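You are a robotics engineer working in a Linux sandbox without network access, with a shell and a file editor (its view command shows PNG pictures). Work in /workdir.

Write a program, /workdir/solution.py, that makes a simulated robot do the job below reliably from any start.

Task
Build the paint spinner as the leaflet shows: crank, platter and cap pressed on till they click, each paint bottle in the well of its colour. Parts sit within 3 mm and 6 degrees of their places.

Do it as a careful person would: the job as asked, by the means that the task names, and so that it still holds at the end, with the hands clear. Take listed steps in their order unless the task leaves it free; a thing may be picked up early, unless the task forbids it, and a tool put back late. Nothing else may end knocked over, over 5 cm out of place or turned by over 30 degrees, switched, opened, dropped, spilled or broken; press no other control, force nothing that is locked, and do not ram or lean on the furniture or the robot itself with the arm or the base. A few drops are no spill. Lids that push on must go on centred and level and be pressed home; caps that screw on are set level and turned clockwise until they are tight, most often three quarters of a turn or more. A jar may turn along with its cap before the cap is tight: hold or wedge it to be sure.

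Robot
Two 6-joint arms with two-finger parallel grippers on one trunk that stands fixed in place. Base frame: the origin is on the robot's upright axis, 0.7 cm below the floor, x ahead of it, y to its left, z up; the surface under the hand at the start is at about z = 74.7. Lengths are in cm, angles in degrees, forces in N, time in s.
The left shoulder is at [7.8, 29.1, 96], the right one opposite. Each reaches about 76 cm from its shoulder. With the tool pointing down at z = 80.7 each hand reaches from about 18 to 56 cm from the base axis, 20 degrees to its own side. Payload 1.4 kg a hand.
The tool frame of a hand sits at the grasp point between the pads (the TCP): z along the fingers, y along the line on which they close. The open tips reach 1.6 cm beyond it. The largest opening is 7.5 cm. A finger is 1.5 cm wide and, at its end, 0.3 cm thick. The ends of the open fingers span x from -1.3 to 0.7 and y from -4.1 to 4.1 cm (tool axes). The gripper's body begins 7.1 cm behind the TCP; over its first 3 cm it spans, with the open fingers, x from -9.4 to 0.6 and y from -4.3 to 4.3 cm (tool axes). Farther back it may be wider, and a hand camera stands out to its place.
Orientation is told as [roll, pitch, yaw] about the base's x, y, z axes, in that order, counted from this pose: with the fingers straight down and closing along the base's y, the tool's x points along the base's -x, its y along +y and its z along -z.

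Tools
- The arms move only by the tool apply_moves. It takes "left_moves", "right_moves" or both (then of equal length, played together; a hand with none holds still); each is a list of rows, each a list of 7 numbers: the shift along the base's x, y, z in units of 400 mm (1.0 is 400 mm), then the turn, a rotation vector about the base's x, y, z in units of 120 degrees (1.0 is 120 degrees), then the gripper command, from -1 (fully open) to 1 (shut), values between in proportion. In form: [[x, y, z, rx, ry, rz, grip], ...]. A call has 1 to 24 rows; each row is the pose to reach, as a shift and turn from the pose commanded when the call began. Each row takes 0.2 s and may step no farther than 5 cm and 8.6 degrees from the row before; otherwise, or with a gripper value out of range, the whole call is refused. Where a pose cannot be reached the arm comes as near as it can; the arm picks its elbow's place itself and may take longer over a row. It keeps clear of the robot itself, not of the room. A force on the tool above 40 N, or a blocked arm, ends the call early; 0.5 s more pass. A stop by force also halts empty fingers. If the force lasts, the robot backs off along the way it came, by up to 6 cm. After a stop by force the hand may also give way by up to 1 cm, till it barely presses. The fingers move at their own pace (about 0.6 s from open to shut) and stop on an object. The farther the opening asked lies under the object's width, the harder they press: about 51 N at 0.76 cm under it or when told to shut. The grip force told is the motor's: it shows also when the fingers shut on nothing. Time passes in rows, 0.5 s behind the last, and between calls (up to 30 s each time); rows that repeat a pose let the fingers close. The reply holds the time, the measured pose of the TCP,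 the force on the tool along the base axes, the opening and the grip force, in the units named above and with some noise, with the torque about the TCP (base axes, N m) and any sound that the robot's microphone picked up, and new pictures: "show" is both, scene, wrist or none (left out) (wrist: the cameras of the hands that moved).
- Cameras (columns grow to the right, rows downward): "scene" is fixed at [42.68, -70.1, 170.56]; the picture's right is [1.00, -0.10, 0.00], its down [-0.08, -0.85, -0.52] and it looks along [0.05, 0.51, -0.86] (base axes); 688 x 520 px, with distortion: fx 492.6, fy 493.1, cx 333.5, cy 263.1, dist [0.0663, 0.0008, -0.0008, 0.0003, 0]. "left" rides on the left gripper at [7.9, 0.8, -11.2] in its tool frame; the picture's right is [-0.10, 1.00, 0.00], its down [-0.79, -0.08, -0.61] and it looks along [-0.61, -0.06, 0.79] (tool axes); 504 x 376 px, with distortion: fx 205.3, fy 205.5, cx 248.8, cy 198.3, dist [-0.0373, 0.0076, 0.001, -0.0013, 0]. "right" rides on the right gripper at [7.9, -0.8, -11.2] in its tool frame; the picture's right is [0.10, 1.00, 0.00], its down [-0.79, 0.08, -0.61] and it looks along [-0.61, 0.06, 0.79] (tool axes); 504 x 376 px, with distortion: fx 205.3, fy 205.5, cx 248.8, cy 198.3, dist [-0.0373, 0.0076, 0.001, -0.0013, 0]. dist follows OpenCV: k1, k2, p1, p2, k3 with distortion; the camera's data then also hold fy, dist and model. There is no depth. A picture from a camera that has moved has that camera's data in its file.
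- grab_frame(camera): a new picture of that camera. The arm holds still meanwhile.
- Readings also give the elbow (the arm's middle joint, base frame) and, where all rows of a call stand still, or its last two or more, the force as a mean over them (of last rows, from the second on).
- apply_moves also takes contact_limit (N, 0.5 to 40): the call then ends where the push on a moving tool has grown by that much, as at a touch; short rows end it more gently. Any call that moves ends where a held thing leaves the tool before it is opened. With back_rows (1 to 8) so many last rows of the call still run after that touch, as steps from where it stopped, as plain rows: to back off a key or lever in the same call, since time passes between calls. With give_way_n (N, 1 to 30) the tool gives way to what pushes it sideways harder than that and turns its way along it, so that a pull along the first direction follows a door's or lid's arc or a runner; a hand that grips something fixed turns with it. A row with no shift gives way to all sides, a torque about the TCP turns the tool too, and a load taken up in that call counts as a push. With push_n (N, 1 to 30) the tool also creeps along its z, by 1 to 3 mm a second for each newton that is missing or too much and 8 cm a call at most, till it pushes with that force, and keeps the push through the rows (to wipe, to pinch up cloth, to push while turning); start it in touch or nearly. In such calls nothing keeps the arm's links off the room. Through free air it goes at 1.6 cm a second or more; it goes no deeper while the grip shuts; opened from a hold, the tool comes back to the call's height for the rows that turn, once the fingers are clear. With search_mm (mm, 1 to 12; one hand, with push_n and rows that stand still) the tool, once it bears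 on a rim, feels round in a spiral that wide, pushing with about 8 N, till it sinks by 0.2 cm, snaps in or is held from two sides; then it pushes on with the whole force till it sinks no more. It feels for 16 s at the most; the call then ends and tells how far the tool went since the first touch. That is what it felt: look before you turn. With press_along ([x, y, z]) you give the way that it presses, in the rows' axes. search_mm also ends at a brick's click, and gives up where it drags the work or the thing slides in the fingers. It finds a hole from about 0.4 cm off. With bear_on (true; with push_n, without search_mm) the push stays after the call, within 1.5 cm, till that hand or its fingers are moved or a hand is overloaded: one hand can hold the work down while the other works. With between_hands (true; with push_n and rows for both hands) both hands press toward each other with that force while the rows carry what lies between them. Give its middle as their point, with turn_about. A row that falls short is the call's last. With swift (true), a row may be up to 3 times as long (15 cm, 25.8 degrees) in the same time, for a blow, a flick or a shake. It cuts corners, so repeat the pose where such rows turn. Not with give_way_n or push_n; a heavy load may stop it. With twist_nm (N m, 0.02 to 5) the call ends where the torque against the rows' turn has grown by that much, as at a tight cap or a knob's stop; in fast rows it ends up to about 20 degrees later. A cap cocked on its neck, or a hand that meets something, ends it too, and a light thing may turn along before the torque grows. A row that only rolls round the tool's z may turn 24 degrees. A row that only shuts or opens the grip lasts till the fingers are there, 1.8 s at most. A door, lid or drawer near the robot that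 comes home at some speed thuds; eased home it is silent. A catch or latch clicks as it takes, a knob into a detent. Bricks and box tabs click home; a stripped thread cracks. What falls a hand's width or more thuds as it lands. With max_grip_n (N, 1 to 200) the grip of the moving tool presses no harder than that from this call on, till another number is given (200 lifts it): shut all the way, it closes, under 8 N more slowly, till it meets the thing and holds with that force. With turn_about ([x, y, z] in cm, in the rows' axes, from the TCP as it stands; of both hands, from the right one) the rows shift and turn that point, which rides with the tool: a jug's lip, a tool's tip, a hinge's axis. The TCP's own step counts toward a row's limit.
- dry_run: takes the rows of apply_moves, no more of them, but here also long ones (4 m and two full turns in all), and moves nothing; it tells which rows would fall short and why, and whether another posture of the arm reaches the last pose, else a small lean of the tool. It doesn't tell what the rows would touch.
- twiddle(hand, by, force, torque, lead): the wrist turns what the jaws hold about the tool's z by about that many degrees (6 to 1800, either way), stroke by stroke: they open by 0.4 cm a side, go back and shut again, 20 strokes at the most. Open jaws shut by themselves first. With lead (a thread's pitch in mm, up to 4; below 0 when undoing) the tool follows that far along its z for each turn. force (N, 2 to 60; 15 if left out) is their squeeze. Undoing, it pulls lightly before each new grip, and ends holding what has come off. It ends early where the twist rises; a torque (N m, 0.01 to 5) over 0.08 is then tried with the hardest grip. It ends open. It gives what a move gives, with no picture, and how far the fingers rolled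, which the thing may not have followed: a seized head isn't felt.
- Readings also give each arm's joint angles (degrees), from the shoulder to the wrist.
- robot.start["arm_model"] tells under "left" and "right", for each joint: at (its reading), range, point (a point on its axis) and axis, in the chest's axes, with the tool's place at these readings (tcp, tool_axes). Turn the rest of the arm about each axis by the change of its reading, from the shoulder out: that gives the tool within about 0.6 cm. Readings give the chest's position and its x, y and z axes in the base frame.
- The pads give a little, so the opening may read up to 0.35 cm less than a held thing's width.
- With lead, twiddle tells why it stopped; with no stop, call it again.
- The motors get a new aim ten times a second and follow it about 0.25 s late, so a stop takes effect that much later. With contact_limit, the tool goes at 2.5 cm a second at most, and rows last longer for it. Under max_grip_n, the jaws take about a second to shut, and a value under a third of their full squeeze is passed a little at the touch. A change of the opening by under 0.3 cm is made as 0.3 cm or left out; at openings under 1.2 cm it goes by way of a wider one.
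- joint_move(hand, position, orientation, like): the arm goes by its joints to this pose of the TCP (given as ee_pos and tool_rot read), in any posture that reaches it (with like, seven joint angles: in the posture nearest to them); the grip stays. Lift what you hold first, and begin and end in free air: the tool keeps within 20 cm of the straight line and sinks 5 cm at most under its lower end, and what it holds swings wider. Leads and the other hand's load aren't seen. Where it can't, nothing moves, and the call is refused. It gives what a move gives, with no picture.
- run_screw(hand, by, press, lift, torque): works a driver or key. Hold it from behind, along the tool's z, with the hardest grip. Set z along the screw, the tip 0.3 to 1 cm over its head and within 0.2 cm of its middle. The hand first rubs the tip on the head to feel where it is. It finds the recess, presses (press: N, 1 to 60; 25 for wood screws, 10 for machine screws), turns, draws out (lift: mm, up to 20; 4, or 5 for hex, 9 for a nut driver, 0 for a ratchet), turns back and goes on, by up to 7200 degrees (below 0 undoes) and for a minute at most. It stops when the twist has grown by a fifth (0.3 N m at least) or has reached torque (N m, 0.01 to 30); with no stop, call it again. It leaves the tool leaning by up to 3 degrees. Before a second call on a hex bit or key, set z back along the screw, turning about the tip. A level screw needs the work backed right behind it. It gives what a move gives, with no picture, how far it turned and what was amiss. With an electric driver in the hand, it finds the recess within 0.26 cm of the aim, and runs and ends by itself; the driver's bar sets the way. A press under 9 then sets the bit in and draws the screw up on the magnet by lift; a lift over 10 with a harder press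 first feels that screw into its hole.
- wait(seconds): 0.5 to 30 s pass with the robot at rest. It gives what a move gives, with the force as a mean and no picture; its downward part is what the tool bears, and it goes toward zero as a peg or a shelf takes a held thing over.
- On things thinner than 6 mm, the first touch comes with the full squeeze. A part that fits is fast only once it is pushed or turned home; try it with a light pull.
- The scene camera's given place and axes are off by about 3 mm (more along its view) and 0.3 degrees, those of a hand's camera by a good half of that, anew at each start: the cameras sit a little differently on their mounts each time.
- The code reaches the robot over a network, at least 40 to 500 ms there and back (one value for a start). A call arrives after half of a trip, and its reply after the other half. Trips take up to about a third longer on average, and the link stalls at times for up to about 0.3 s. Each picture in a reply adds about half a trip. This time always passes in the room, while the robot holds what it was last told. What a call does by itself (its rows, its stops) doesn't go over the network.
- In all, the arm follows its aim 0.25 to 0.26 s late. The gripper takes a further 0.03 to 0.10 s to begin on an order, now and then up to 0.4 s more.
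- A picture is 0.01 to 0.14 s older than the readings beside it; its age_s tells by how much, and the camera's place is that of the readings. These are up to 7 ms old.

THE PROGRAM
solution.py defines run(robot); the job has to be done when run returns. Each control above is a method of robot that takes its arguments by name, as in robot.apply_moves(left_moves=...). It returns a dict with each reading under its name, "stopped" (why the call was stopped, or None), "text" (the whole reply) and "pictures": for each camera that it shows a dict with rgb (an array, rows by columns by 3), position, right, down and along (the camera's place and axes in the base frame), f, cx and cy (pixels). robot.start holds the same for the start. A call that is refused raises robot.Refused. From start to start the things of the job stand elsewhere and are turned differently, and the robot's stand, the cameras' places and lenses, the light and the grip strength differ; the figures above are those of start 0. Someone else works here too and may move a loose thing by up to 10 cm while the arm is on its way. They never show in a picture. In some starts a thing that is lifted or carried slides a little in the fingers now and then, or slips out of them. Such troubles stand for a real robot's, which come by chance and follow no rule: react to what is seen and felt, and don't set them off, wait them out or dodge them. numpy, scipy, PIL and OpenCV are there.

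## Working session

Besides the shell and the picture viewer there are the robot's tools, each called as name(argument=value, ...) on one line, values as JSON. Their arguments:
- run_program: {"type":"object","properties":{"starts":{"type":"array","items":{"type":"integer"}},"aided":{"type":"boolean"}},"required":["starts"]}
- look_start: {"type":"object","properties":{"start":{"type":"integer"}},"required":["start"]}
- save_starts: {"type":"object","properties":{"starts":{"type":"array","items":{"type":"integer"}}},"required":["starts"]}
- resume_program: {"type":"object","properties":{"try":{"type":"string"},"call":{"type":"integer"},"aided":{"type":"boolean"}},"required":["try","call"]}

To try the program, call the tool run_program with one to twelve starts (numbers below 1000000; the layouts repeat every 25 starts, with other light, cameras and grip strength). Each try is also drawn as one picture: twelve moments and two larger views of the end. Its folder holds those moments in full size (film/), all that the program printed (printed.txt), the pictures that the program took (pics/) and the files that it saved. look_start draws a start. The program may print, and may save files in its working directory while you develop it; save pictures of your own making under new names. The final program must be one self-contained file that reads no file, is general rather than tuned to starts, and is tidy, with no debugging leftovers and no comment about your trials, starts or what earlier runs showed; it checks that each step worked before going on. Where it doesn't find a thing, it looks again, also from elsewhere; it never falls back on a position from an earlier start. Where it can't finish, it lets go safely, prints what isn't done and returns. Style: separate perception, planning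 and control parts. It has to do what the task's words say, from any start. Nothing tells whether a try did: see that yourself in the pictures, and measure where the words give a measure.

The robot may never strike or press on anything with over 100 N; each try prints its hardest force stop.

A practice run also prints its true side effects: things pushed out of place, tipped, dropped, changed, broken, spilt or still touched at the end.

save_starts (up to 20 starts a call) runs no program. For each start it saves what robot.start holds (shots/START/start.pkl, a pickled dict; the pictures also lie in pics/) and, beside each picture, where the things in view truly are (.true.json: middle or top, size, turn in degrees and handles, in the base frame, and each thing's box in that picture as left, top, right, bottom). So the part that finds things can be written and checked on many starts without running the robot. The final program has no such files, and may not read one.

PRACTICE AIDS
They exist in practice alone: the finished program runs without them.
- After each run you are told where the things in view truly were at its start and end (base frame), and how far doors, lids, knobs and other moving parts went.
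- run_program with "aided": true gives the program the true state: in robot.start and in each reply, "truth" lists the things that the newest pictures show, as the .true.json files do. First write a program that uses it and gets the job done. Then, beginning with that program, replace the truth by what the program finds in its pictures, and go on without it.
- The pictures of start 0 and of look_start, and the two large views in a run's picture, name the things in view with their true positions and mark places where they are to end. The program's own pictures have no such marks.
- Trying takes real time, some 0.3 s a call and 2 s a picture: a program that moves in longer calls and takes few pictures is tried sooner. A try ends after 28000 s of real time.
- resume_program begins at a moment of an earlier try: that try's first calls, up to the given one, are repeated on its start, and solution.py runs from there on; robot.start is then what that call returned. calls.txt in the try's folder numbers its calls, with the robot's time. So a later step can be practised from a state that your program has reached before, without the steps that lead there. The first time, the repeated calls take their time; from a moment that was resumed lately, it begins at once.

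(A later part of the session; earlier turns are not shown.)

```bash
cd /workdir && wc -l src/* && cat mk.sh && cat src/e_find.py
```

```text
   189 src/a_geom.py
    24 src/b0_colour.py
   150 src/b_shape.py
   154 src/c_model.py
   250 src/d_vision.py
   258 src/e_find.py
   103 src/f_plan.py
   312 src/g_grasp.py
   185 src/h_control.py
   228 src/i_task.py
   347 src/j_build.py
    54 src/z_dev.py
  2254 total
#!/bin/bash
# ./mk.sh -> dev build ; ./mk.sh final -> clean build
cd /workdir
if [ "$1" = final ]; then cat src/[a-y]*.py | grep -v '#DEV' | sed 's/#FINAL //' > solution.py; else cat src/[a-z]*.py $1 > solution.py; fi
python3 -m py_compile solution.py && rm -rf __pycache__


def fit_thing(view, name, expected, sigmas, reaches, pivot=None):
    """Fits one thing of the kit; a gear is tried with its teeth in several places."""
    kind = KINDS[name]
    pivot = pose(None, apply(expected, kind.shape.middle)) if pivot is None else pivot
    fits = [fit_outline([view], kind.shape, expected, pivot, sigmas, reaches)]
    if name in TEETH and 0.25 < fits[0].support < 0.9:
        for turn in (spun(kind.period * share) for share in (-0.25, 0.25, 0.5)):
            fits.append(fit_outline([view], kind.shape, expected @ turn, pivot, sigmas, (4, 3, 2, 2), fits[0].place @ turn))
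    return max(fits, key=lambda fit: fit.support)


# =====================================================================
# Perception: finding things and keeping track of them
# =====================================================================

WORKSPACE = (vec(15, -80), vec(88, 80))


def match_template(picture, polygons, colour, slack):
    """Slides painted polygons over the picture: the best score and its shift in pixels."""
    corners = np.concatenate([hull for _, hull in polygons])
    extent = max(np.ptp(corners, axis=0).max(), 4)
    scale = min(1.5, 48 / extent)
    origin = corners.min(0) - 5 / scale
    size = np.ceil(np.ptp(corners, axis=0) * scale).astype(int) + 11
    labels = np.full(size[::-1], 255, np.uint8)
    for name, hull in polygons:
        cv2.fillConvexPoly(labels, np.rint((hull - origin) * scale * 8).astype(np.int32), COLOUR_INDEX[name], shift=3)
    pad = int(min(slack * scale, 60)) + 14
    warp = np.column_stack([np.eye(2) * scale, pad - origin * scale])

    def share(name, mask):
        window = cv2.warpAffine(picture.chance(name), warp, tuple(map(int, size + 2 * pad)))
        return cv2.matchTemplate(window, mask.astype(np.float32) / np.float32(mask.sum()), cv2.TM_CCORR)

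    inside = labels != 255
    around = cv2.dilate(inside.astype(np.uint8), np.ones((9, 9), np.uint8)).astype(bool) & ~inside
    shares = [share(COLOURS[k], labels == k) for k in np.unique(labels[inside]) if COLOURS[k] not in ("steel", "brass")]
    _, score, _, peak = cv2.minMaxLoc(np.mean(shares, axis=0) - share(colour, around))
    return score, (np.array(peak) - pad) / scale


class Scene:
    """Where the things are: loose ones in the robot's frame, mounted ones in the frame of the base."""

    def __init__(self):
        self.table = ROUGH_TABLE_Z
        self.loose, self.mounted, self.handled, self.cap_pictures = {}, {}, set(), []

    def place(self, name):
        return self.loose[BASE] @ self.mounted[name] if name in self.mounted else self.loose.get(name)

    def bodies(self, *without):
        return [(KINDS[name].shape, self.place(name)) for name in (*self.loose, *self.mounted) if name not in without]

    def view(self, picture, *without):
        return View(picture, picture.camera, picture.hand + self.bodies(*without))

    def assembly(self, picture):
        """The base with the shafts and the bridge on it as one shape, and a view of all else."""
        rigid = [name for name in (*GEARS, BRIDGE) if name in self.mounted]
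        solids = [(colour, rings + SEATS[name]) for name in rigid for colour, rings in KINDS[name].shape.solids[name in GEARS:]]
        wheels = [(Shape(KINDS[name].shape.solids[0]), self.place(name)) for name in rigid if name in GEARS]
        return Shape(*KINDS[BASE].shape.solids, *solids), View(picture, picture.camera, picture.hand + wheels + self.bodies(BASE, *rigid))

    def _spot(self, picture, pixel, height):
        """The point at a height above the table that a pixel shows, or None outside the workspace."""
        eye, ray = picture.camera[:3, 3], picture.camera[:3, :3] @ picture.rays(pixel)[0]
        spot = eye + ray * (self.table + height - eye[2]) / min(ray[2], -1e-3)
        return spot if np.all((spot[:2] > WORKSPACE[0]) & (spot[:2] < WORKSPACE[1])) else None

    def _blobs(self, view, name):
        """Middles and half sizes of the patches of a thing's colour that nothing known explains."""
        kind, picture = KINDS[name], view.picture
        mask = (picture.chance(kind.colour) > 0.5).astype(np.uint8)
        for shape, place in self.bodies(name) + picture.hand:
            for colour, hull in view.polygons(shape, place):
                if colour == kind.colour:
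                    cv2.fillConvexPoly(mask, np.rint(hull).astype(np.int32), 0)
        large = kind.colour in ("white", "black", "wood", "green")
        mask = cv2.morphologyEx(mask, cv2.MORPH_OPEN, np.ones((5, 5) if large else (2, 2), np.uint8))
        _, _, stats, middles = cv2.connectedComponentsWithStats(mask)
        blobs = []
        for (_, _, width, height, count), middle in zip(stats[1:], middles[1:]):
            spot = self._spot(picture, middle, 2.0)
            if spot is not None:
                area = count * (apply(view.into, spot)[2] / picture.focal[0]) ** 2
                if (12 if large else 1) < area < 12 * kind.shape.radius ** 2:
                    blobs.append((area, middle, max(width, height) / 2))
        return [blob[1:] for blob in sorted(blobs, key=lambda blob: -blob[0])[:5]]

    def _floors(self, view, name, pixel):
        """Heights at which a thing seen at a pixel may rest: its usual one, and if it may have fallen, on what lies behind it."""
        floors, ray = [RESTING_HEIGHT.get(name, (0.4,))[0]], view.picture.rays(pixel)
        if name in self.handled:
            nearness = cast_all(view.others[len(view.picture.hand):], ray)[0][0]
            behind = apply(view.camera, ray[0] / nearness)[2] - self.table if nearness else 0.4
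            floors += [behind] if abs(behind - floors[0]) > 1.2 else []
        return floors

    def _guesses(self, view, name):
        """Poses in which the thing would cover a patch of its colour, the best first."""
        kind, picture, guesses = KINDS[name], view.picture, []
        if name in BOARDS:
            return self._board_guesses(name)
        turns = np.arange(0, 360, 10 if kind.shape.radius > 10 else 20)
        stances = [spun(turn) @ stance for stance in kind.stances
                   for turn in ([0] if kind.round and abs(stance[2, 2]) > 0.99 else turns)]
        for middle, slack in self._blobs(view, name):
            for stance, floor in itertools.product(stances, self._floors(view, name, middle)):
                anchor = apply(stance, kind.anchor)
                height = anchor[2] + floor
                spot = self._spot(picture, middle, height)
                polygons = spot is not None and view.polygons(kind.shape, shifted(stance, spot - anchor))
                if polygons:
                    score, shift = match_template(picture, polygons, kind.colour, slack)
                    spot = self._spot(picture, middle + shift, height)
                    if spot is not None and score > 0.3:
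                        guesses.append((score, shifted(stance, spot - anchor)))
        return [place for _, place in sorted(guesses, key=lambda guess: -guess[0] - 0.03 * guess[1][2, 2])[:3]]

    def _board_guesses(self, name):
        """A board lies under the part that it holds up, and faces about the same way as the base."""
        part, spot = BOARDS[name]
        if part not in self.loose:
            return []
        under = vec(*self.loose[part][:2, 3], self.table)
        facing = heading(self.loose[BASE if KINDS[part].round else part][:3, 0])
        return [shifted(spun(facing + turn), under) @ pose(None, -spot) for turn in (0, -12, 12)]

    def find(self, name, pictures, tilt=None):
        """Seeks a thing anywhere in the pictures and notes its pose; tells whether it was found."""
        kind, views = KINDS[name], [self.view(picture, name) for picture in pictures]
        height = RESTING_HEIGHT.get(name, (0.4, 0.5))[1]
        tilt = tilt or (0.3 if name in (BASE, *BOARDS) else 1.0 if name == BRIDGE else 5.0)
        best, best_score = None, 0.0
        for view in views:
            for guess in self._guesses(view, name):
                scale = view.picture.focal[0] / norm(apply(view.into, guess[:3, 3]))
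                reach = int(np.clip(scale * kind.shape.radius * 0.25, 4, 18))
                fit = fit_thing(view, name, guess, (2, 2, height, tilt, tilt, 15), (reach, reach // 2 + 2, 3, 2))
                fills = np.array([other.fill(kind.shape, fit.place) for other in views]) if fit.good(0.55) else None
                if fills is None or fills[views.index(view)].min() < 0.4:
                    continue
                fill = np.average(fills[:, 0], weights=fills[:, 1])
                score = fit.support * fill * (1 + 0.05 * math.log(scale * fills[views.index(view), 1] ** 2))
                buried = max(self.table - apply(fit.place, kind.shape.points)[:, 2].min(), 0)
                score -= 0.03 * ((fit.place[2, 3] - guess[2, 3]) ** 2 + 2 * buried ** 2 * (name in PARTS) + 1 - guess[2, 2])
                DEV.note('cand', name, views.index(view), fit.place[:3, 3], fit.support, fit.count, fill, score)  #DEV
                if fill > 0.5 and score > best_score:
                    best, best_score = (fit.place, view.picture), score
        if best is not None:
            self._note(name, *best, pictures)
        return best is not None

    def _note(self, name, place, picture, pictures=()):
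        self.loose[name] = self._bridge_way(place, picture) if name == BRIDGE else place
        if name == CAP:
            others = [each for each in pictures if each is not picture and self.view(each, CAP).fill(KINDS[CAP].shape, place)[0] > 0.3]
            self.cap_pictures = (self.cap_pictures + others)[-3:] + [picture]
            self.loose[CAP] = self._cap_attitude(place)
            DEV.note('attitude', len(self.cap_pictures), DEV.err(CAP, self.loose[CAP]))  #DEV

    def _bridge_way(self, place, picture):
        """The bridge's outline is the same end for end; only its holes tell which way it lies."""
        view, reverse = self.view(picture, BRIDGE), place @ turned(np.eye(4), EZ * 180, KINDS[BRIDGE].shape.middle)
        own, other = (fit_thing(view, BRIDGE, way, (0.3, 0.3, 0.2, 0.5, 0.5, 1), (4, 3, 2)) for way in (place, reverse))
        DEV.note('bridge way', own.support, other.support, DEV.err(BRIDGE, place))  #DEV
        return other.place if other.support > own.support + 0.03 else place

    def _cap_attitude(self, place):
        """One outline leaves in doubt which way the cap points; its last few pictures decide together."""
        kind, (*earlier, view) = KINDS[CAP], [self.view(picture, CAP) for picture in self.cap_pictures]
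        middle = self._spot(view.picture, view.picture.project(apply(view.into @ place, kind.shape.middle)), 1.6)
        if middle is None:
            return place
        seeds = [rot(EZ * spin) @ rot(EY * tilt) for tilt, step in ((0, 360), (25, 90), (94, 30), (180, 360)) for spin in range(0, 360, step)]
        fits = [fit_thing(view, CAP, pose(seed, middle - seed @ kind.shape.middle), (1, 1, 0.5, 8, 8, 15), (8, 5, 3, 2, 2)) for seed in seeds]

        def score(fit):
            unrest = abs(angle_between(fit.place[:3, 2], EZ) - vec(0, 94, 180)).min()
            again = [fit_thing(other, CAP, fit.place, (0.4, 0.4, 0.4, 1.5, 1.5, 1.5), (8, 4, 2, 2)) for other in earlier]
            return fit.support + 0.6 * sum(each.support ** 3 for each in again) / max(len(again), 1) - unrest / 500

        return max(sorted(fits, key=lambda fit: -fit.support)[:8], key=score).place

    def track(self, name, picture, expected):
        """Fits a thing near an expected pose; gives the pose, or None if it is not seen there."""
        view, kind = self.view(picture, name), KINDS[name]
        sigmas = (0.6, 0.6, 0.3, 0.5, 0.5, 2) if name in (BASE, BRIDGE, *BOARDS) else (0.6, 0.6, 0.4, 5, 5, 8)
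        for reaches in ((12, 7, 4, 2, 2), (6, 4, 3, 2)):
            fit = fit_thing(view, name, expected, sigmas, reaches)
            if fit.good(0.65, 40) and view.fill(kind.shape, fit.place)[0] > 0.55:
                DEV.fit('track', view, name, fit)  #DEV
                return fit.place
        DEV.fit('lost', view, name, fit)  #DEV
        return None

    def refresh(self, name, picture):
        """Brings a loose thing's pose up to date; tells whether the picture shows the thing."""
        place = self.track(name, picture, self.place(name))
        if place is not None:
            self._note(name, place, picture)
        return place is not None or self.find(name, [picture])

    def refresh_around(self, name, picture):
        """Does so for a thing's neighbours, and for whatever has left its place in the picture."""
        middle = apply(self.place(name), KINDS[name].shape.middle)
        for other in [each for each in self.loose if each != name]:
            shape, place = KINDS[other].shape, self.loose[other]
            fill, seen = self.view(picture, other).fill(shape, place)
            if seen > 0.3 and (fill < 0.4 or shape.distance(apply(inv(place), middle)) < 6):
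                self.refresh(other, picture)


# =====================================================================
# Perception: calibrating an arm from its own pictures
# =====================================================================

ERROR_SIGMAS = vec(10, 1.5, 2, 5, 3, 4, 10, 10, 10, 0.15, 0.15, 0.2)
POSTURE_NOISE = vec(0.1, 0.1, 0.1, 0.2, 0.2, 0.2)


def fit_mount(model, pictures):
    """Corrects the camera's place on the hand by the outline of the open fingers."""
    views = [View(picture, model.mount) for picture in pictures]
    fit = fit_outline(views, fingers_shape(FULL_OPENING), np.eye(4), np.eye(4), (0.3, 0.3, 0.3, 0.05, 0.05, 0.05),
                      (12, 7, 4, 3, 2))
    DEV.note('mount', fit.place[:3, 3], fit.support, (inv(fit.place) @ model.mount)[:3, 3])  #DEV
    if fit.good(0.25):
        model.mount = inv(fit.place) @ model.mount


def fit_errors(model, sightings):
    """Fits the arm's errors to (joints, true camera pose, covariance); gives each sighting's misfit."""
    def misfits(errors):
        return np.concatenate([weight @ np.concatenate(difference(model.tool_at(q, errors), camera @ inv(model.mount)))
                               for (q, camera, _), weight in zip(sightings, weights)] + [errors / ERROR_SIGMAS])

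    weights = [np.linalg.inv(np.linalg.cholesky(spread + np.diag(POSTURE_NOISE ** 2))) for _, _, spread in sightings]
    result = least_squares(misfits, model.errors, loss="soft_l1", f_scale=2.0, x_scale=ERROR_SIGMAS, max_nfev=12)
    model.errors = result.x
    return np.linalg.norm(result.fun[:-12].reshape(-1, 6), axis=1)


def settle_frame(model, sightings, base, level):
    """Takes out of the arm's errors what is an error in the base's pose, and gives that pose.

    The readings of the tool's place are right on average. The height is only touched if level is set.
    """
    base = turned(base, -EZ * model.errors[0], ARM_ROOT[model.hand] + model.errors[6:9])
    model.errors[0] = 0
    drift = np.mean([model.tool_at(q)[:3, 3] - arm_points(model.hand, q)[2][:3, 3] for q, _, _ in sightings], axis=0)
    drift *= (1, 1, level)
    model.errors[6:9] -= drift
    return shifted(base, -drift)
```

```bash
cd /workdir && cat src/a_geom.py src/f_plan.py src/g_grasp.py
```

```text
"""Builds the paint spinner: gears, bridge, crank, guard, platter, card, cap, bottles."""
import contextlib
import itertools
import math

import cv2
import numpy as np
from scipy.optimize import least_squares
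from scipy.spatial.transform import Rotation

# =====================================================================
# Geometry (cm, degrees; a pose is a 4 x 4 matrix)
# =====================================================================

EX, EY, EZ = np.eye(3)
DOWN = np.diag([-1.0, 1.0, -1.0])
HANDS = ("left", "right")


def vec(*values):
    return np.array(values, float)


def norm(v):
    return float(np.linalg.norm(v))


def unit(v):
    v = np.asarray(v, float)
    return v / np.maximum(np.linalg.norm(v, axis=-1, keepdims=True), 1e-12)


def rot(rotvec):
    """Rotation matrix of a rotation vector in degrees."""
    return cv2.Rodrigues(np.radians(np.asarray(rotvec, float)))[0]


def rotvec_of(matrix):
    return Rotation.from_matrix(matrix[:3, :3]).as_rotvec(degrees=True)


def pose(rotation=None, position=None):
    out = np.eye(4)
    if rotation is not None:
        out[:3, :3] = rotation
    if position is not None:
        out[:3, 3] = position
    return out


def spun(angle):
    return pose(rot(EZ * angle))


def inv(frame):
    return pose(frame[:3, :3].T, -frame[:3, :3].T @ frame[:3, 3])


def apply(frame, points):
    return np.asarray(points, float) @ frame[:3, :3].T + frame[:3, 3]


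def shifted(frame, offset):
    return pose(frame[:3, :3], frame[:3, 3] + offset)


def turned(frame, rotvec, about):
    """The frame turned about a point, all in base axes."""
    r = rot(rotvec)
    return pose(r @ frame[:3, :3], r @ (frame[:3, 3] - about) + about)


def difference(a, b):
    """Shift and rotation vector, in base axes, that lead from pose a to pose b."""
    return b[:3, 3] - a[:3, 3], rotvec_of(b[:3, :3] @ a[:3, :3].T)


def blend(a, b, share):
    shift, turn = difference(a, b)
    return pose(rot(turn * share) @ a[:3, :3], a[:3, 3] + shift * share)


def angle_between(a, b):
    return math.degrees(math.atan2(norm(np.cross(a, b)), float(np.dot(a, b))))


def swing(a, b):
    """Shortest rotation vector that turns direction a into direction b."""
    return unit(np.cross(a, b)) * angle_between(a, b)


def heading(v):
    return math.degrees(math.atan2(v[1], v[0]))


def levelled(frame, height):
    return shifted(spun(heading(frame[:3, 0])), vec(frame[0, 3], frame[1, 3], height))


def wrap(angle, period=360.0):
    return (angle + period / 2) % period - period / 2


# =====================================================================
# Arm kinematics
# =====================================================================

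ARM_ROOT = {"left": vec(6, 30, 96), "right": vec(6, -30, 96)}
SHOULDER_OFFSET, UPPER_ARM, WRIST_DROP = 2.0, 26.4, 7.4
FOREARM, FOREARM_BEND = math.hypot(24.5, 6.0), math.degrees(math.atan2(6.0, 24.5))
WRIST_IN_TOOL = vec(-4.4, 0, -16.63)
JOINT_LOW = vec(-140, -88, 2, -88, -88, -118)
JOINT_HIGH = vec(140, 118, 175, 88, 88, 118)
LEAST_BEND = 9.0
TRUNK_FRONT, TRUNK_TOP, WRIST_ROOM = 17.5, 86.0, 4.6


def arm_points(hand, q):
    """Elbow, end of the forearm and tool pose at the joint angles q."""
    plane = rot(EZ * q[0])

    def link(length, lean):
        return plane @ vec(math.sin(math.radians(lean)), 0, math.cos(math.radians(lean))) * length

    elbow = ARM_ROOT[hand] + link(SHOULDER_OFFSET, 90) + link(UPPER_ARM, q[1])
    forearm = elbow + link(FOREARM, q[1] + q[2] - FOREARM_BEND)
    lean = q[1] + q[2] + q[3]
    r = plane @ rot(EY * (lean - 180)) @ rot(EX * q[4]) @ rot(EZ * q[5]) @ DOWN
    return elbow, forearm, pose(r, forearm + link(WRIST_DROP, lean) - r @ WRIST_IN_TOOL)


def solve_joints(hand, tools, offsets=np.zeros(6)):
    """Joint readings for tool poses (..., 4, 4), and the degrees left to a straight elbow."""
    r = tools[..., :3, :3]
    wrist = tools[..., :3, 3] + r @ WRIST_IN_TOOL - ARM_ROOT[hand]
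    turn = np.arctan2(wrist[..., 1], wrist[..., 0])
    m = r @ DOWN
    c, s = np.cos(turn)[..., None], np.sin(turn)[..., None]
    ahead, aside = c * m[..., 0, :] + s * m[..., 1, :], c * m[..., 1, :] - s * m[..., 0, :]
    lean = np.arctan2(ahead[..., 2], m[..., 2, 2]) + np.pi
    side = -np.arcsin(np.clip(aside[..., 2], -1, 1))
    roll = np.arctan2(aside[..., 0], aside[..., 1])
    out = np.hypot(wrist[..., 0], wrist[..., 1]) - SHOULDER_OFFSET - WRIST_DROP * np.sin(lean)
    up = wrist[..., 2] - WRIST_DROP * np.cos(lean)
    cosine = (out ** 2 + up ** 2 - UPPER_ARM ** 2 - FOREARM ** 2) / (2 * UPPER_ARM * FOREARM)
    least = math.radians(LEAST_BEND + max(offsets[2], 0))
    bend = np.arccos(np.clip(cosine, -1, math.cos(least)))
    shoulder = np.arctan2(out, up) - np.arctan2(FOREARM * np.sin(bend), UPPER_ARM + FOREARM * np.cos(bend))
    elbow = bend + math.radians(FOREARM_BEND)
    q = np.degrees(np.stack([turn, shoulder, elbow, lean - shoulder - elbow, side, roll], -1)) - offsets
    return q, np.degrees(bend - least)


def wrist_room(hand, q):
    """How much nearer to the trunk the robot lets the end of its forearm come, at joint angles (..., 6)."""
    turn, upper, lower = np.radians([q[..., 0], q[..., 1], q[..., 1] + q[..., 2] - FOREARM_BEND])
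    ahead = ARM_ROOT[hand][0] + np.cos(turn) * (SHOULDER_OFFSET + UPPER_ARM * np.sin(upper) + FOREARM * np.sin(lower))
    height = ARM_ROOT[hand][2] + UPPER_ARM * np.cos(upper) + FOREARM * np.cos(lower)
    return np.hypot(np.maximum(ahead - TRUNK_FRONT, 0), np.maximum(height - TRUNK_TOP, 0)) - WRIST_ROOM


def tool_rotation(yaw, lean, roll=0.0):
    """Fingers down, leaning ahead by lean, that lean pointing along the heading yaw."""
    return rot(EZ * yaw) @ rot(EX * roll) @ rot(-EY * lean) @ DOWN


class ArmModel:
    """Where a hand and its camera truly are at given readings.

    The errors are six joint offsets, a shift of the shoulder and a shift of the tool.
    """

    def __init__(self, hand, mount):
        self.hand, self.mount, self.errors = hand, mount, np.zeros(12)

    def tool_at(self, q, errors=None):
        errors = self.errors if errors is None else errors
        return shifted(arm_points(self.hand, q + errors[:6])[2] @ pose(None, errors[9:]), errors[6:9])

    def joints_for(self, tools):
        """Joint readings for true tool poses, and the degrees left to the nearest limit."""
        ideal = pose(None, -self.errors[6:9]) @ tools @ pose(None, -self.errors[9:])
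        q, bend = solve_joints(self.hand, ideal, self.errors[:6])
        bend = np.minimum(bend, solve_joints(self.hand, tools)[1])
        return q, np.min([np.minimum(q - JOINT_LOW, JOINT_HIGH - q).min(-1), 0.7 * bend, 6 * wrist_room(self.hand, q)], axis=0)

    def outward(self, point):
        """The level vector from the shoulder to a point."""
        return (point - ARM_ROOT[self.hand]) * (1, 1, 0)


# =====================================================================
# Planning: clearance, paths and places to look from
# =====================================================================

CRUISE_HEIGHT, CRUISE_RADIUS = 10.5, 56.0
PARKED = {"left": vec(60, -10, 105, 60, 0, 0), "right": vec(-60, -10, 105, 60, 0, 0)}
TRUNK = Shape(("black", prism(oblong(TRUNK_FRONT, 43), 0, TRUNK_TOP)),
              *[("black", rod(6, TRUNK_TOP, 102, root[:2])) for root in ARM_ROOT.values()])


def distances(scene, cloud, *without):
    """How far points are from the table, the trunk and the things, up to 2 cm; under a thing there is no room."""
    flat = cloud.reshape(-1, 3)
    least = np.minimum(flat[:, 2] - scene.table, 2.0)
    x, y, z = np.ascontiguousarray(flat.T)
    for shape, place in scene.bodies(*without) + [(TRUNK, np.eye(4))]:
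        corners = apply(place, shape.points)
        low, high = corners.min(0) - 2, corners.max(0) + 2
        near = np.flatnonzero((x > low[0]) & (x < high[0]) & (y > low[1]) & (y < high[1]) & (z < high[2]))
        local = apply(inv(place), flat[near])
        if place[2, 2] > 0.9:
            local[:, 2] = np.maximum(local[:, 2], 0.07)
        least[near] = np.minimum(least[near], shape.distance(local))
    return least.reshape(cloud.shape[:-1])


def clearance(scene, tools, points, *without):
    """For each tool pose, the least distance of the given points of the hand."""
    tools = np.asarray(tools)
    return distances(scene, points @ np.swapaxes(tools[..., :3, :3], -1, -2) + tools[..., None, :3, 3], *without).min(-1)


def nearest_joints(model, tool):
    """Joints that reach a pose or come close to it within their limits; at full stretch the tool leans a little."""
    across = np.cross(unit(model.outward(tool[:3, 3])), EZ)
    for lean in np.arange(0, 4.1, 0.5):
        q, margin = model.joints_for(turned(tool, across * lean, tool[:3, 3]))
        if abs(margin) > 0.01:
            break
    return np.clip(q, JOINT_LOW + 1, JOINT_HIGH - 1)


def between(a, b):
    """Joint postures from a (left out) to b, a few degrees apart."""
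    return list(np.linspace(a, b, int(abs(b - a).max() / 3) + 2)[1:])


def climb(model, tool, points, floor):
    """Postures that raise the hand till all its points are above a floor, then draw it in."""
    path = [nearest_joints(model, tool)]
    while apply(model.tool_at(path[-1]), points)[:, 2].min() < floor and len(path) < 25:
        tool = shifted(tool, EZ * 1.5)
        path.append(nearest_joints(model, tool))
    outward = model.outward(tool[:3, 3])
    for back in np.arange(2, norm(outward) - CRUISE_RADIUS, 2):
        path.append(nearest_joints(model, shifted(tool, -unit(outward) * back)))
    return path


def plan_path(scene, model, start, goal, points, *without):
    """Joint postures from one tool pose to another: straight if near and free, else over everything."""
    def room(path):
        return clearance(scene, [model.tool_at(q) for q in path], points, *without)

    path = between(nearest_joints(model, start), nearest_joints(model, goal))
    if norm(difference(start, goal)[0]) < 12 and room(path).min() > 1.2:
        return path
    for extra in (0, 3, 6, 10):
        floor = scene.table + CRUISE_HEIGHT + extra
        up, down = climb(model, start, points, floor), climb(model, goal, points, floor)
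        across = between(up[-1], down[-1])
        lowest = min(apply(model.tool_at(q), points)[:, 2].min() for q in across)
        if room(across).min() > 1.2 and lowest > scene.table + CRUISE_HEIGHT - 1:
            break
    return up[1:] + across + down[-2::-1]


def look_pose(model, target, distance, turn=0.0, lean=0.0, floor=0.0):
    """A reachable tool pose whose camera has the target in the free half of its picture, or None."""
    sight, points = rot(EY * -16) @ EZ, hand_points(FULL_OPENING)
    for farther, more in sorted(itertools.product(range(0, 24, 3), range(-20, 50, 5)), key=lambda c: c[0] * 3 + abs(c[1])):
        rotation = tool_rotation(heading(model.outward(target)) + turn, lean + more)
        tool = pose(rotation, target - rotation @ (model.mount[:3, 3] + sight * (distance + farther)))
        if model.joints_for(tool)[1] > 5 and apply(tool, points)[:, 2].min() > floor:
            return tool
    return None


def survey_poses(model, table, turn):
    """High tool poses from which the hand's camera sees that arm's side of the table."""
    side, poses = (1 if model.hand == "left" else -1), []
    for bearing, radius, height, lean in ((-50, 27, 24, 5), (-12, 48, 23, 22), (25, 48, 23, 22), (25, 27, 24, 5)):
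        yaw = side * bearing + turn
        spot = ARM_ROOT[model.hand] * (1, 1, 0) + rot(EZ * yaw) @ vec(radius, 0, table + height)
        poses.append(pose(tool_rotation(yaw, lean), spot))
    return poses


def kit_area(scene):
    """The outline round all that stands on the table: within it there is sure to be table."""
    return cv2.convexHull(np.concatenate([apply(place, shape.points)[:, :2] for shape, place in scene.bodies()]).astype(np.float32))


# =====================================================================
# Planning: grips, and ways from where a part lies to its seat
# =====================================================================

class Grip:
    """A tool pose in a part's frame: the point lies between the pads, inset from the fingertips."""

    def __init__(self, point, width, lean, spin=0.0, tilt=0.0, inset=0.6, cost=0.0, room=1.8):
        rotation = tool_rotation(spin, lean, tilt)
        self.tool = pose(rotation, vec(*point) - rotation[:, 2] * (FINGER_TIP - inset))
        self.point, self.width, self.cost, self.opening = vec(*point), width, cost, width + room


class Job:
    """A part's seat on the base, how far above it the part begins to engage, and how to hold the part."""

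    squeeze = 200  # the most grip force, N
    room = 1.2  # how much the fingers open to let go
    standoff = 0.0  # how far the hand goes along its fingers to reach or leave the part
    lifted = laid = np.eye(4)  # how the part is tipped as it is taken and as it is laid down
    bears = 30  # how hard the part can be pushed down in the grip, N
    feels = True  # whether the part is held firmly enough to feel for its seat
    drop = 0.3  # from how far above its seat the part may be let go
    snaps = False  # whether it has to be pressed till it clicks
    spread = 0.07  # how far apart the tries to find its seat lie
    edge_on = False  # whether the hand's camera sees only its edge, which tells nothing of its pose
    outlined = 0.62  # how much of its outline must be seen in the hand to tell its pose
    seen_from = -1.0  # below this height over its seat the part cannot be told from the guard

    def __init__(self, seat, entry, grips, **traits):
        self.seat, self.entry, self.grips = pose(None, seat), entry, grips
        vars(self).update(traits)

    def hover(self, tools, lift):
        return pose(None, EZ * lift) @ tools @ pose(None, -EZ * self.standoff)


LEANS = (-45, -40, -20, -10, 0, 10, 18, 25, 30, 35, 40, 45, 50, 55, 60, 65, 70, 80, 90, 100, 110, 120, 130)


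def shaft_grips(height, width, cost=0.0, **options):
    return [Grip((0, 0, height), width, lean, cost=cost + extra, room=room, **options)
            for lean in (-110, -90, -70, *LEANS) for room, extra in ((1.8, 0), (0.9, 2.5))]


def bridge_grips(x, inset, cost):
    """Across the plate; the more the hand leans, the more of the base the plate hides from its camera."""
    return [Grip((x, 0, 0.28), 4.96, lean, spin, tilt, inset + abs(tilt) * 0.02,
                 cost + (tilt / 8) ** 2 + (max(lean - 28, 0) / 6) ** 2 * (x < 0 or spin == 0))
            for lean in range(-20, 46, 5) for spin in (0, 180) for tilt in (-12, -6, 0, 6, 12)]


def crank_grips():
    """Across the knob, to mount the crank, and on the faces of its hub, to move it on the table."""
    rooms = ((1.6, 0), (0.8, 2.5))
    knob = [Grip((KNOB_X, 0, 3.3), 1.6, lean, side + spin, inset=0.45, cost=extra + (spin / 25) ** 2, room=room)
            for lean in (-70, -60, -50, *LEANS[12:]) for side in (90, 270) for spin in (-30, -15, 0, 15, 30)
            for room, extra in rooms]
    hub = [Grip((0, 0, 0.98), 1.97, lean, 0, tilt, 0.5, extra, room)
           for lean in range(0, 360, 15) for tilt in (90, -90) for room, extra in rooms]
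    return knob + hub


def tipped(angle, radius):
    """A pose with its +x side raised, hinged at a radius on its -x side."""
    return turned(np.eye(4), -EY * angle, -EX * radius)


JOBS = {
    "red gear": Job(SEATS["red gear"], 4.0, shaft_grips(3.0, 1.56) + shaft_grips(4.5, 1.56, 1.0) + shaft_grips(6.0, 1.16, 3.0)),
    "yellow gear": Job(SEATS["yellow gear"], 2.4, shaft_grips(2.05, 1.73)),
    "blue gear": Job(SEATS["blue gear"], 4.0, shaft_grips(2.6, 1.76) + shaft_grips(3.6, 1.76, 1.0) + shaft_grips(5.1, 1.15, 3.0)),
    BRIDGE: Job(SEATS[BRIDGE], 3.75,
                bridge_grips(-1, 0.7, 0) + bridge_grips(8.5, 0.7, 3) + bridge_grips(-1, 0.2, 4), bears=3, feels=False),
    CRANK: Job(SEATS[CRANK], 1.5, crank_grips(), bears=8, drop=0.57, snaps=True),
    GUARD: Job(SEATS[GUARD], 3.15,
               [Grip((0, side * 6.7, 3.0), 0.3, lean, 0, -side * 4.4, cost=((lean - 23) / 25) ** 2)
                for lean in range(0, 56, 5) for side in (1, -1)], bears=3, feels=False, drop=0.6),
    PLATTER: Job(SEATS[PLATTER], 1.3, shaft_grips(2.9, 1.16), drop=0.57, snaps=True, seen_from=3.5),
    CARD: Job(SEATS[CARD], 1.0,
              [Grip((4.2, 0, 0.07), 0.15, lean, side * 90, side * 90, 0.7, (lean / 20) ** 2, 5.3)
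               for lean in (-30, -20, -10, 0, 10, 20) for side in (1, -1)],
              room=0.7, standoff=2.8, lifted=tipped(17, 1.5), laid=tipped(13.5, 5), bears=2, feels=False,
              drop=0.74, spread=0.32, edge_on=True),
    CAP: Job(SEATS[CAP], 1.65, shaft_grips(1.4, 2.56), drop=0.57, snaps=True),
    **{name: Job(SEATS[name], 1.65,
                 shaft_grips(4.4, 3.02) + shaft_grips(6.4, 1.82, 2.0, inset=0.45), squeeze=38, feels=False, drop=0.45,
                 outlined=0.5)
       for name in BOTTLES},
}
SPINS = np.arange(0, 360, 10)
HOVER, REGRIP_COST = 5.5, 3.0


def variants(name, place):
    """The poses that are all the same to a gripper."""
    if not KINDS[name].round:
        return np.array([place])
    return np.array([place @ spun(heading(place[2, :2]) + spin) for spin in SPINS])


def slant(tools):
    return np.degrees(np.arccos(np.clip(-tools[..., 2, 2], -1, 1)))


def alike(tools, tool, angle=8.0):
    change = inv(tool) @ tools
    return (np.trace(change, 0, -2, -1) > 2 + 2 * math.cos(math.radians(angle))) & (np.linalg.norm(change[..., :3, 3], axis=-1) < 3)


def shortfall(value, wanted):
    return np.clip(1 - value / wanted, 0, None) ** 2


def sunk(scene, name):
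    """How deep errors of sight put a part into what it rests on."""
    return float(np.clip(-distances(scene, apply(scene.place(name), KINDS[name].shape.points), *PARTS).min(), 0, 1))


def rate(scene, model, name, tools, lift, gaps, least_margin=3.0):
    """The cost of tool poses at a part, with the fingers open by the gaps: infinite if out of reach or in collision."""
    job, cost = JOBS[name], np.full(tools.shape[:-2], np.inf)
    gaps = np.broadcast_to(gaps, cost.shape)
    askew = tools[..., 2, 1] ** 2 * (gaps > 0)
    sane = (tools[..., 2, 2] < -0.15) & (abs(askew - 0.6) > 0.2)
    tools, gaps, askew = tools[sane], gaps[sane], askew[sane]
    q, margin = model.joints_for(tools)
    margin = np.minimum(margin, model.joints_for(job.hover(tools, lift))[1] + 2)
    found = 4 * shortfall(margin, 16) + ((slant(tools) - 10) / 40) ** 2 + 10 * askew * (1 - askew)
    found += np.where(margin < least_margin, np.inf, 0.3 * (q[:, 5] / 90) ** 2 + 0.2 * (q[:, 4] / 45) ** 2)
    for gap in np.unique(gaps[np.isfinite(found)]):
        points = hand_points(gap)
        if job.standoff and gap:
            points = np.concatenate([points - EZ * back for back in np.linspace(0, job.standoff, 5)])
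        tips, body = points[:, 2] > -0.5, points[:, 2] < -9
        for group, least, wanted, weight in ((tips, 0, 0.6, 4), (~tips, 0, 1.4, 6), (body, 0.9, 2.5, 6))[:2 if gap else 3]:
            rows = np.isfinite(found) & (gaps == gap)
            room = clearance(scene, tools[rows], points[group], name)
            found[rows] += np.where(room < least, np.inf, weight * shortfall(room, wanted))
    cost[sane] = found
    return cost


def free_spots(scene, name, area):
    """Level, empty places within the area of the kit where a part can be put down, the roomiest first."""
    radius, spots = KINDS[name].shape.radius + 0.5, []
    grid = np.moveaxis(np.mgrid[20:70, -62:63, 0:1][..., 0], 0, -1).astype(float)
    inside = cv2.fillConvexPoly(np.zeros(grid.shape[:2], np.uint8), np.int32(area[:, 0, ::-1] - grid[0, 0, 1::-1]), 1)
    for level in (scene.table, scene.table + BOARD_TOP):
        flat = inside * (abs(distances(scene, grid + EZ * (level + 0.7), name) - 0.7) < 0.25)
        room = cv2.distanceTransform(np.pad(flat, 1), cv2.DIST_L2, 5)[1:-1, 1:-1]
        spots += zip(np.minimum(room, radius + 3)[room > radius], grid[room > radius] + EZ * level)
    chosen = []
    for _, spot in sorted(spots, key=lambda entry: -entry[0]):
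        if all(norm(spot - other) > 5 for other in chosen):
            chosen.append(spot)
    return chosen[:40]


def rest_poses(name, spot):
    """The ways in which a part can be left at a spot."""
    kind, poses = KINDS[name], []
    for stance in kind.stances:
        middle = apply(stance, kind.shape.middle) * (1, 1, 0)
        upright = stance[2, 2] > 0.99
        if stance[2, 2] > -0.5 and not (upright and name == CRANK):
            spins = [0] if upright and kind.round else range(0, 360, 20)
            poses += [shifted(spun(spin) @ shifted(stance, -middle), spot) for spin in spins]
    return poses


def rests_for(scene, name, area):
    """Where a part can be left to be taken anew; the long bridge is laid across the empty wells."""
    if name == BRIDGE:
        return [scene.place(BASE) @ pose(None, (WELL_X["yellow"] + along, WELL_Y, WELL_TOP)) for along in (0, 3, -3)]
    return [rest for spot in free_spots(scene, name, area) for rest in rest_poses(name, spot) if name != CARD]


class Transfer:
    """One carry: an arm takes the part at its source with a grip, for its seat or for a rest on the way."""

    def __init__(self, cost, model, grip, source, rest):
        self.cost, self.model, self.grip, self.source, self.rest = cost, model, grip, source, rest
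        self.take = source @ grip.tool


class TransferPlanner:
    """Seeks the cheapest way for a part to its seat, with up to two changes of grip on the table."""

    def __init__(self, scene, models, name, area, failed=()):
        self.scene, self.models, self.name, self.area, self.failed = scene, models, name, area, failed
        self.job, self.rests, self.at_rests = JOBS[name], None, None
        self.grips = [grip for grip in self.job.grips
                      if KINDS[name].shape.distance(apply(grip.tool, hand_points(grip.opening))).min() > 0.1]
        self.tools = np.array([grip.tool for grip in self.grips])
        self.openings = [grip.opening for grip in self.grips]

    def _rate(self, poses, lift, gaps):
        """Costs by (arm, pose, grip)."""
        costs = [rate(self.scene, model, self.name, poses[:, None] @ self.tools, lift, gaps) for model in self.models]
        return np.array(costs) + [grip.cost / 2 for grip in self.grips]

    def _onward(self, costs):
        """From the costs of going straight to the seat, by (arm, grip), the least costs and the rests to go to."""
        if self.rests is None:
            self.rests = rests_for(self.scene, self.name, self.area)
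            self.at_rests = np.array([self._rate(variants(self.name, rest), HOVER, self.openings).min(1) for rest in self.rests])
        stops = np.full(costs.shape, -1)
        for _ in range(2 if self.rests else 0):
            via = self.at_rests + (self.at_rests + costs).min((1, 2), keepdims=True) + REGRIP_COST
            stops, costs = np.where(via.min(0) < costs, via.argmin(0), stops), np.minimum(costs, via.min(0))
        return costs, stops

    def plan(self, tool=None):
        """The first carry of the cheapest way, or None; it favours the tool's present pose and shuns grips that failed."""
        sources = variants(self.name, self.scene.place(self.name)) @ self.job.lifted
        at_source = self._rate(pose(None, EZ * sunk(self.scene, self.name)) @ sources, 3.0, self.openings)
        takes = sources[:, None] @ self.tools
        if tool is not None:
            at_source -= alike(self.job.hover(takes, HOVER), tool)
        for transfer in self.failed:
            at_source[self.models.index(transfer.model)] += 2.5 * alike(takes, transfer.take, 14)
        seats = variants(self.name, self.job.seat) if self.name != CRANK else self.job.seat @ [spun(spin) for spin in SPINS]
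        leaving = [grip.width + self.job.room for grip in self.grips]
        seats = self.scene.place(BASE) @ seats @ self.job.laid
        onward = self._rate(seats, self.job.entry + 1, leaving).min(1)
        if self.job.bears >= 30:
            onward += np.clip((slant(seats[0] @ self.tools) - 38) / 7, 0, None) ** 2
        taking, stops = at_source.min(1), np.full(onward.shape, -1)
        if (taking + onward).min() > taking.min() + onward.min() + REGRIP_COST:
            onward, stops = self._onward(onward)
        best = np.unravel_index((taking + onward).argmin(), onward.shape)
        if not np.isfinite(taking[best] + onward[best]):
            return None
        arm, grip = best
        return Transfer(taking[best] + onward[best], self.models[arm], self.grips[grip],
                        sources[at_source[arm, :, grip].argmin()], self.rests[stops[best]] if stops[best] >= 0 else None)


def seat_poses(scene, name):
    """The poses on the base in which a part can be laid; a gear's teeth must fall between those of the gear before."""
    spins = [0] if name == BRIDGE else range(0, 360, 5)
    if name in GEARS[1:]:
        before = GEARS[GEARS.index(name) - 1]
        meshing = 180 + (180 - heading(scene.mounted[before][:3, 0]) * TEETH[before]) / TEETH[name]
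        spins = meshing + np.arange(TEETH[name]) * KINDS[name].period
    return JOBS[name].seat @ [spun(spin) for spin in spins] @ JOBS[name].laid


def best_pose(scene, model, name, poses, held, width, lift):
    """The index of the pose that best suits a part as it sits in the hand; None if none is in reach."""
    cost = rate(scene, model, name, poses @ inv(held), lift, width + JOBS[name].room, -2.0)
    return int(cost.argmin()) if np.isfinite(cost.min()) else None


# =====================================================================
# Planning: work with the fingertips
# =====================================================================

def touch_poses(point, tilts=(0,)):
    """Tool poses in which the lowest corner of the shut fingertips is at a point."""
    return np.array([pose(tool_rotation(spin, lean, tilt), point) @ pose(None, (-0.5 * np.sign(lean), 0.2 * np.sign(tilt), -FINGER_TIP))
                     for spin in SPINS for tilt in tilts for lean in range(0, 21 if tilt else 56, 5)])


def best_touch(scene, models, name, tools, shifts=(0,)):
    """The arm and the index of the tool pose that suit best at all the shifts; None if none is in reach."""
    above_tips = hand_points(0)[hand_points(0)[:, 2] < 0.5]
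    local = inv(scene.place(name)) @ tools
    own = KINDS[name].shape.distance(above_tips @ np.swapaxes(local[:, :3, :3], 1, 2) + local[:, None, :3, 3]).min(1)
    tools = pose(None, EZ * sunk(scene, name) * (name in scene.loose)) @ tools
    costs = np.array([np.max([rate(scene, model, name, pose(None, shift) @ tools, 3.0, 0) for shift in shifts], axis=0)
                      for model in models]) + (8 * shortfall(own, 0.6) if len(shifts) == 1 else 0)
    return np.unravel_index(costs.argmin(), costs.shape) if np.isfinite(costs.min()) else None


def drag_point(scene, name, inward):
    """Where a fingertip can press on a low thing to draw it inward, or None for a tall thing."""
    kind, place = KINDS[name], scene.place(name)
    point = apply(place, (0, 0, 1.0 if name == CRANK else kind.anchor[2]))
    if place[2, 2] > 0.9 and kind.round and kind.shape.radius > 3.3:
        point += inward * np.linalg.norm(kind.shape.points[:, :2], axis=1).max() * 0.6
    column = point + np.outer(np.arange(9, -3, -0.05), EZ)
    top = column[np.argmax(kind.shape.distance(apply(inv(place), column)) < 0.03)]
    return top if top[2] < scene.table + 4.2 and name != BRIDGE else None


def crank_sweep(scene, models, beyond):
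    """The arm and the tool poses with which shut fingers push the crank's knob round to some degrees beyond its aim."""
    shape, goal = KINDS[CRANK].shape, scene.place(BASE) @ pose(None, scene.mounted[CRANK][:3, 3])
    now = heading(scene.mounted[CRANK][:3, 0])
    angles = np.arange(abs(now) + 90, -beyond, -1.0) * math.copysign(1, now)
    arc = np.array([apply(goal @ spun(angle), (KNOB_X, 0, 3.2)) for angle in angles])
    tools = touch_poses(arc[0])
    choice = best_touch(scene, models, CRANK, tools, arc[20:-15:15] - arc[0])
    if choice is None:
        return None
    fingers = np.array([(x, side * np.interp(z, FINGER[:, 0], FINGER[:, 2]), z) for z in np.arange(FINGER_TIP, -1, -0.2)
                        for x in np.linspace(np.interp(z, FINGER[:, 0], FINGER[:, 1]), FINGER_EDGE, 12) for side in (1, 0, -1)])
    path = [pose(tools[choice[1], :3, :3], tools[choice[1], :3, 3] + spot - arc[0]) for spot in arc]

    def first_within(place, distance):
        for k, tool in enumerate(path):
            local = apply(inv(place) @ tool, fingers)
            if shape.distance(local[local[:, 2] < 4.05]).min() < distance:
                return k
        return len(path) - 1

    first, last = first_within(scene.place(CRANK), 0.7), first_within(goal @ spun(angles[-1]), 0.0)
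    return choice[0], path[first:last:8] + [path[last]]
```

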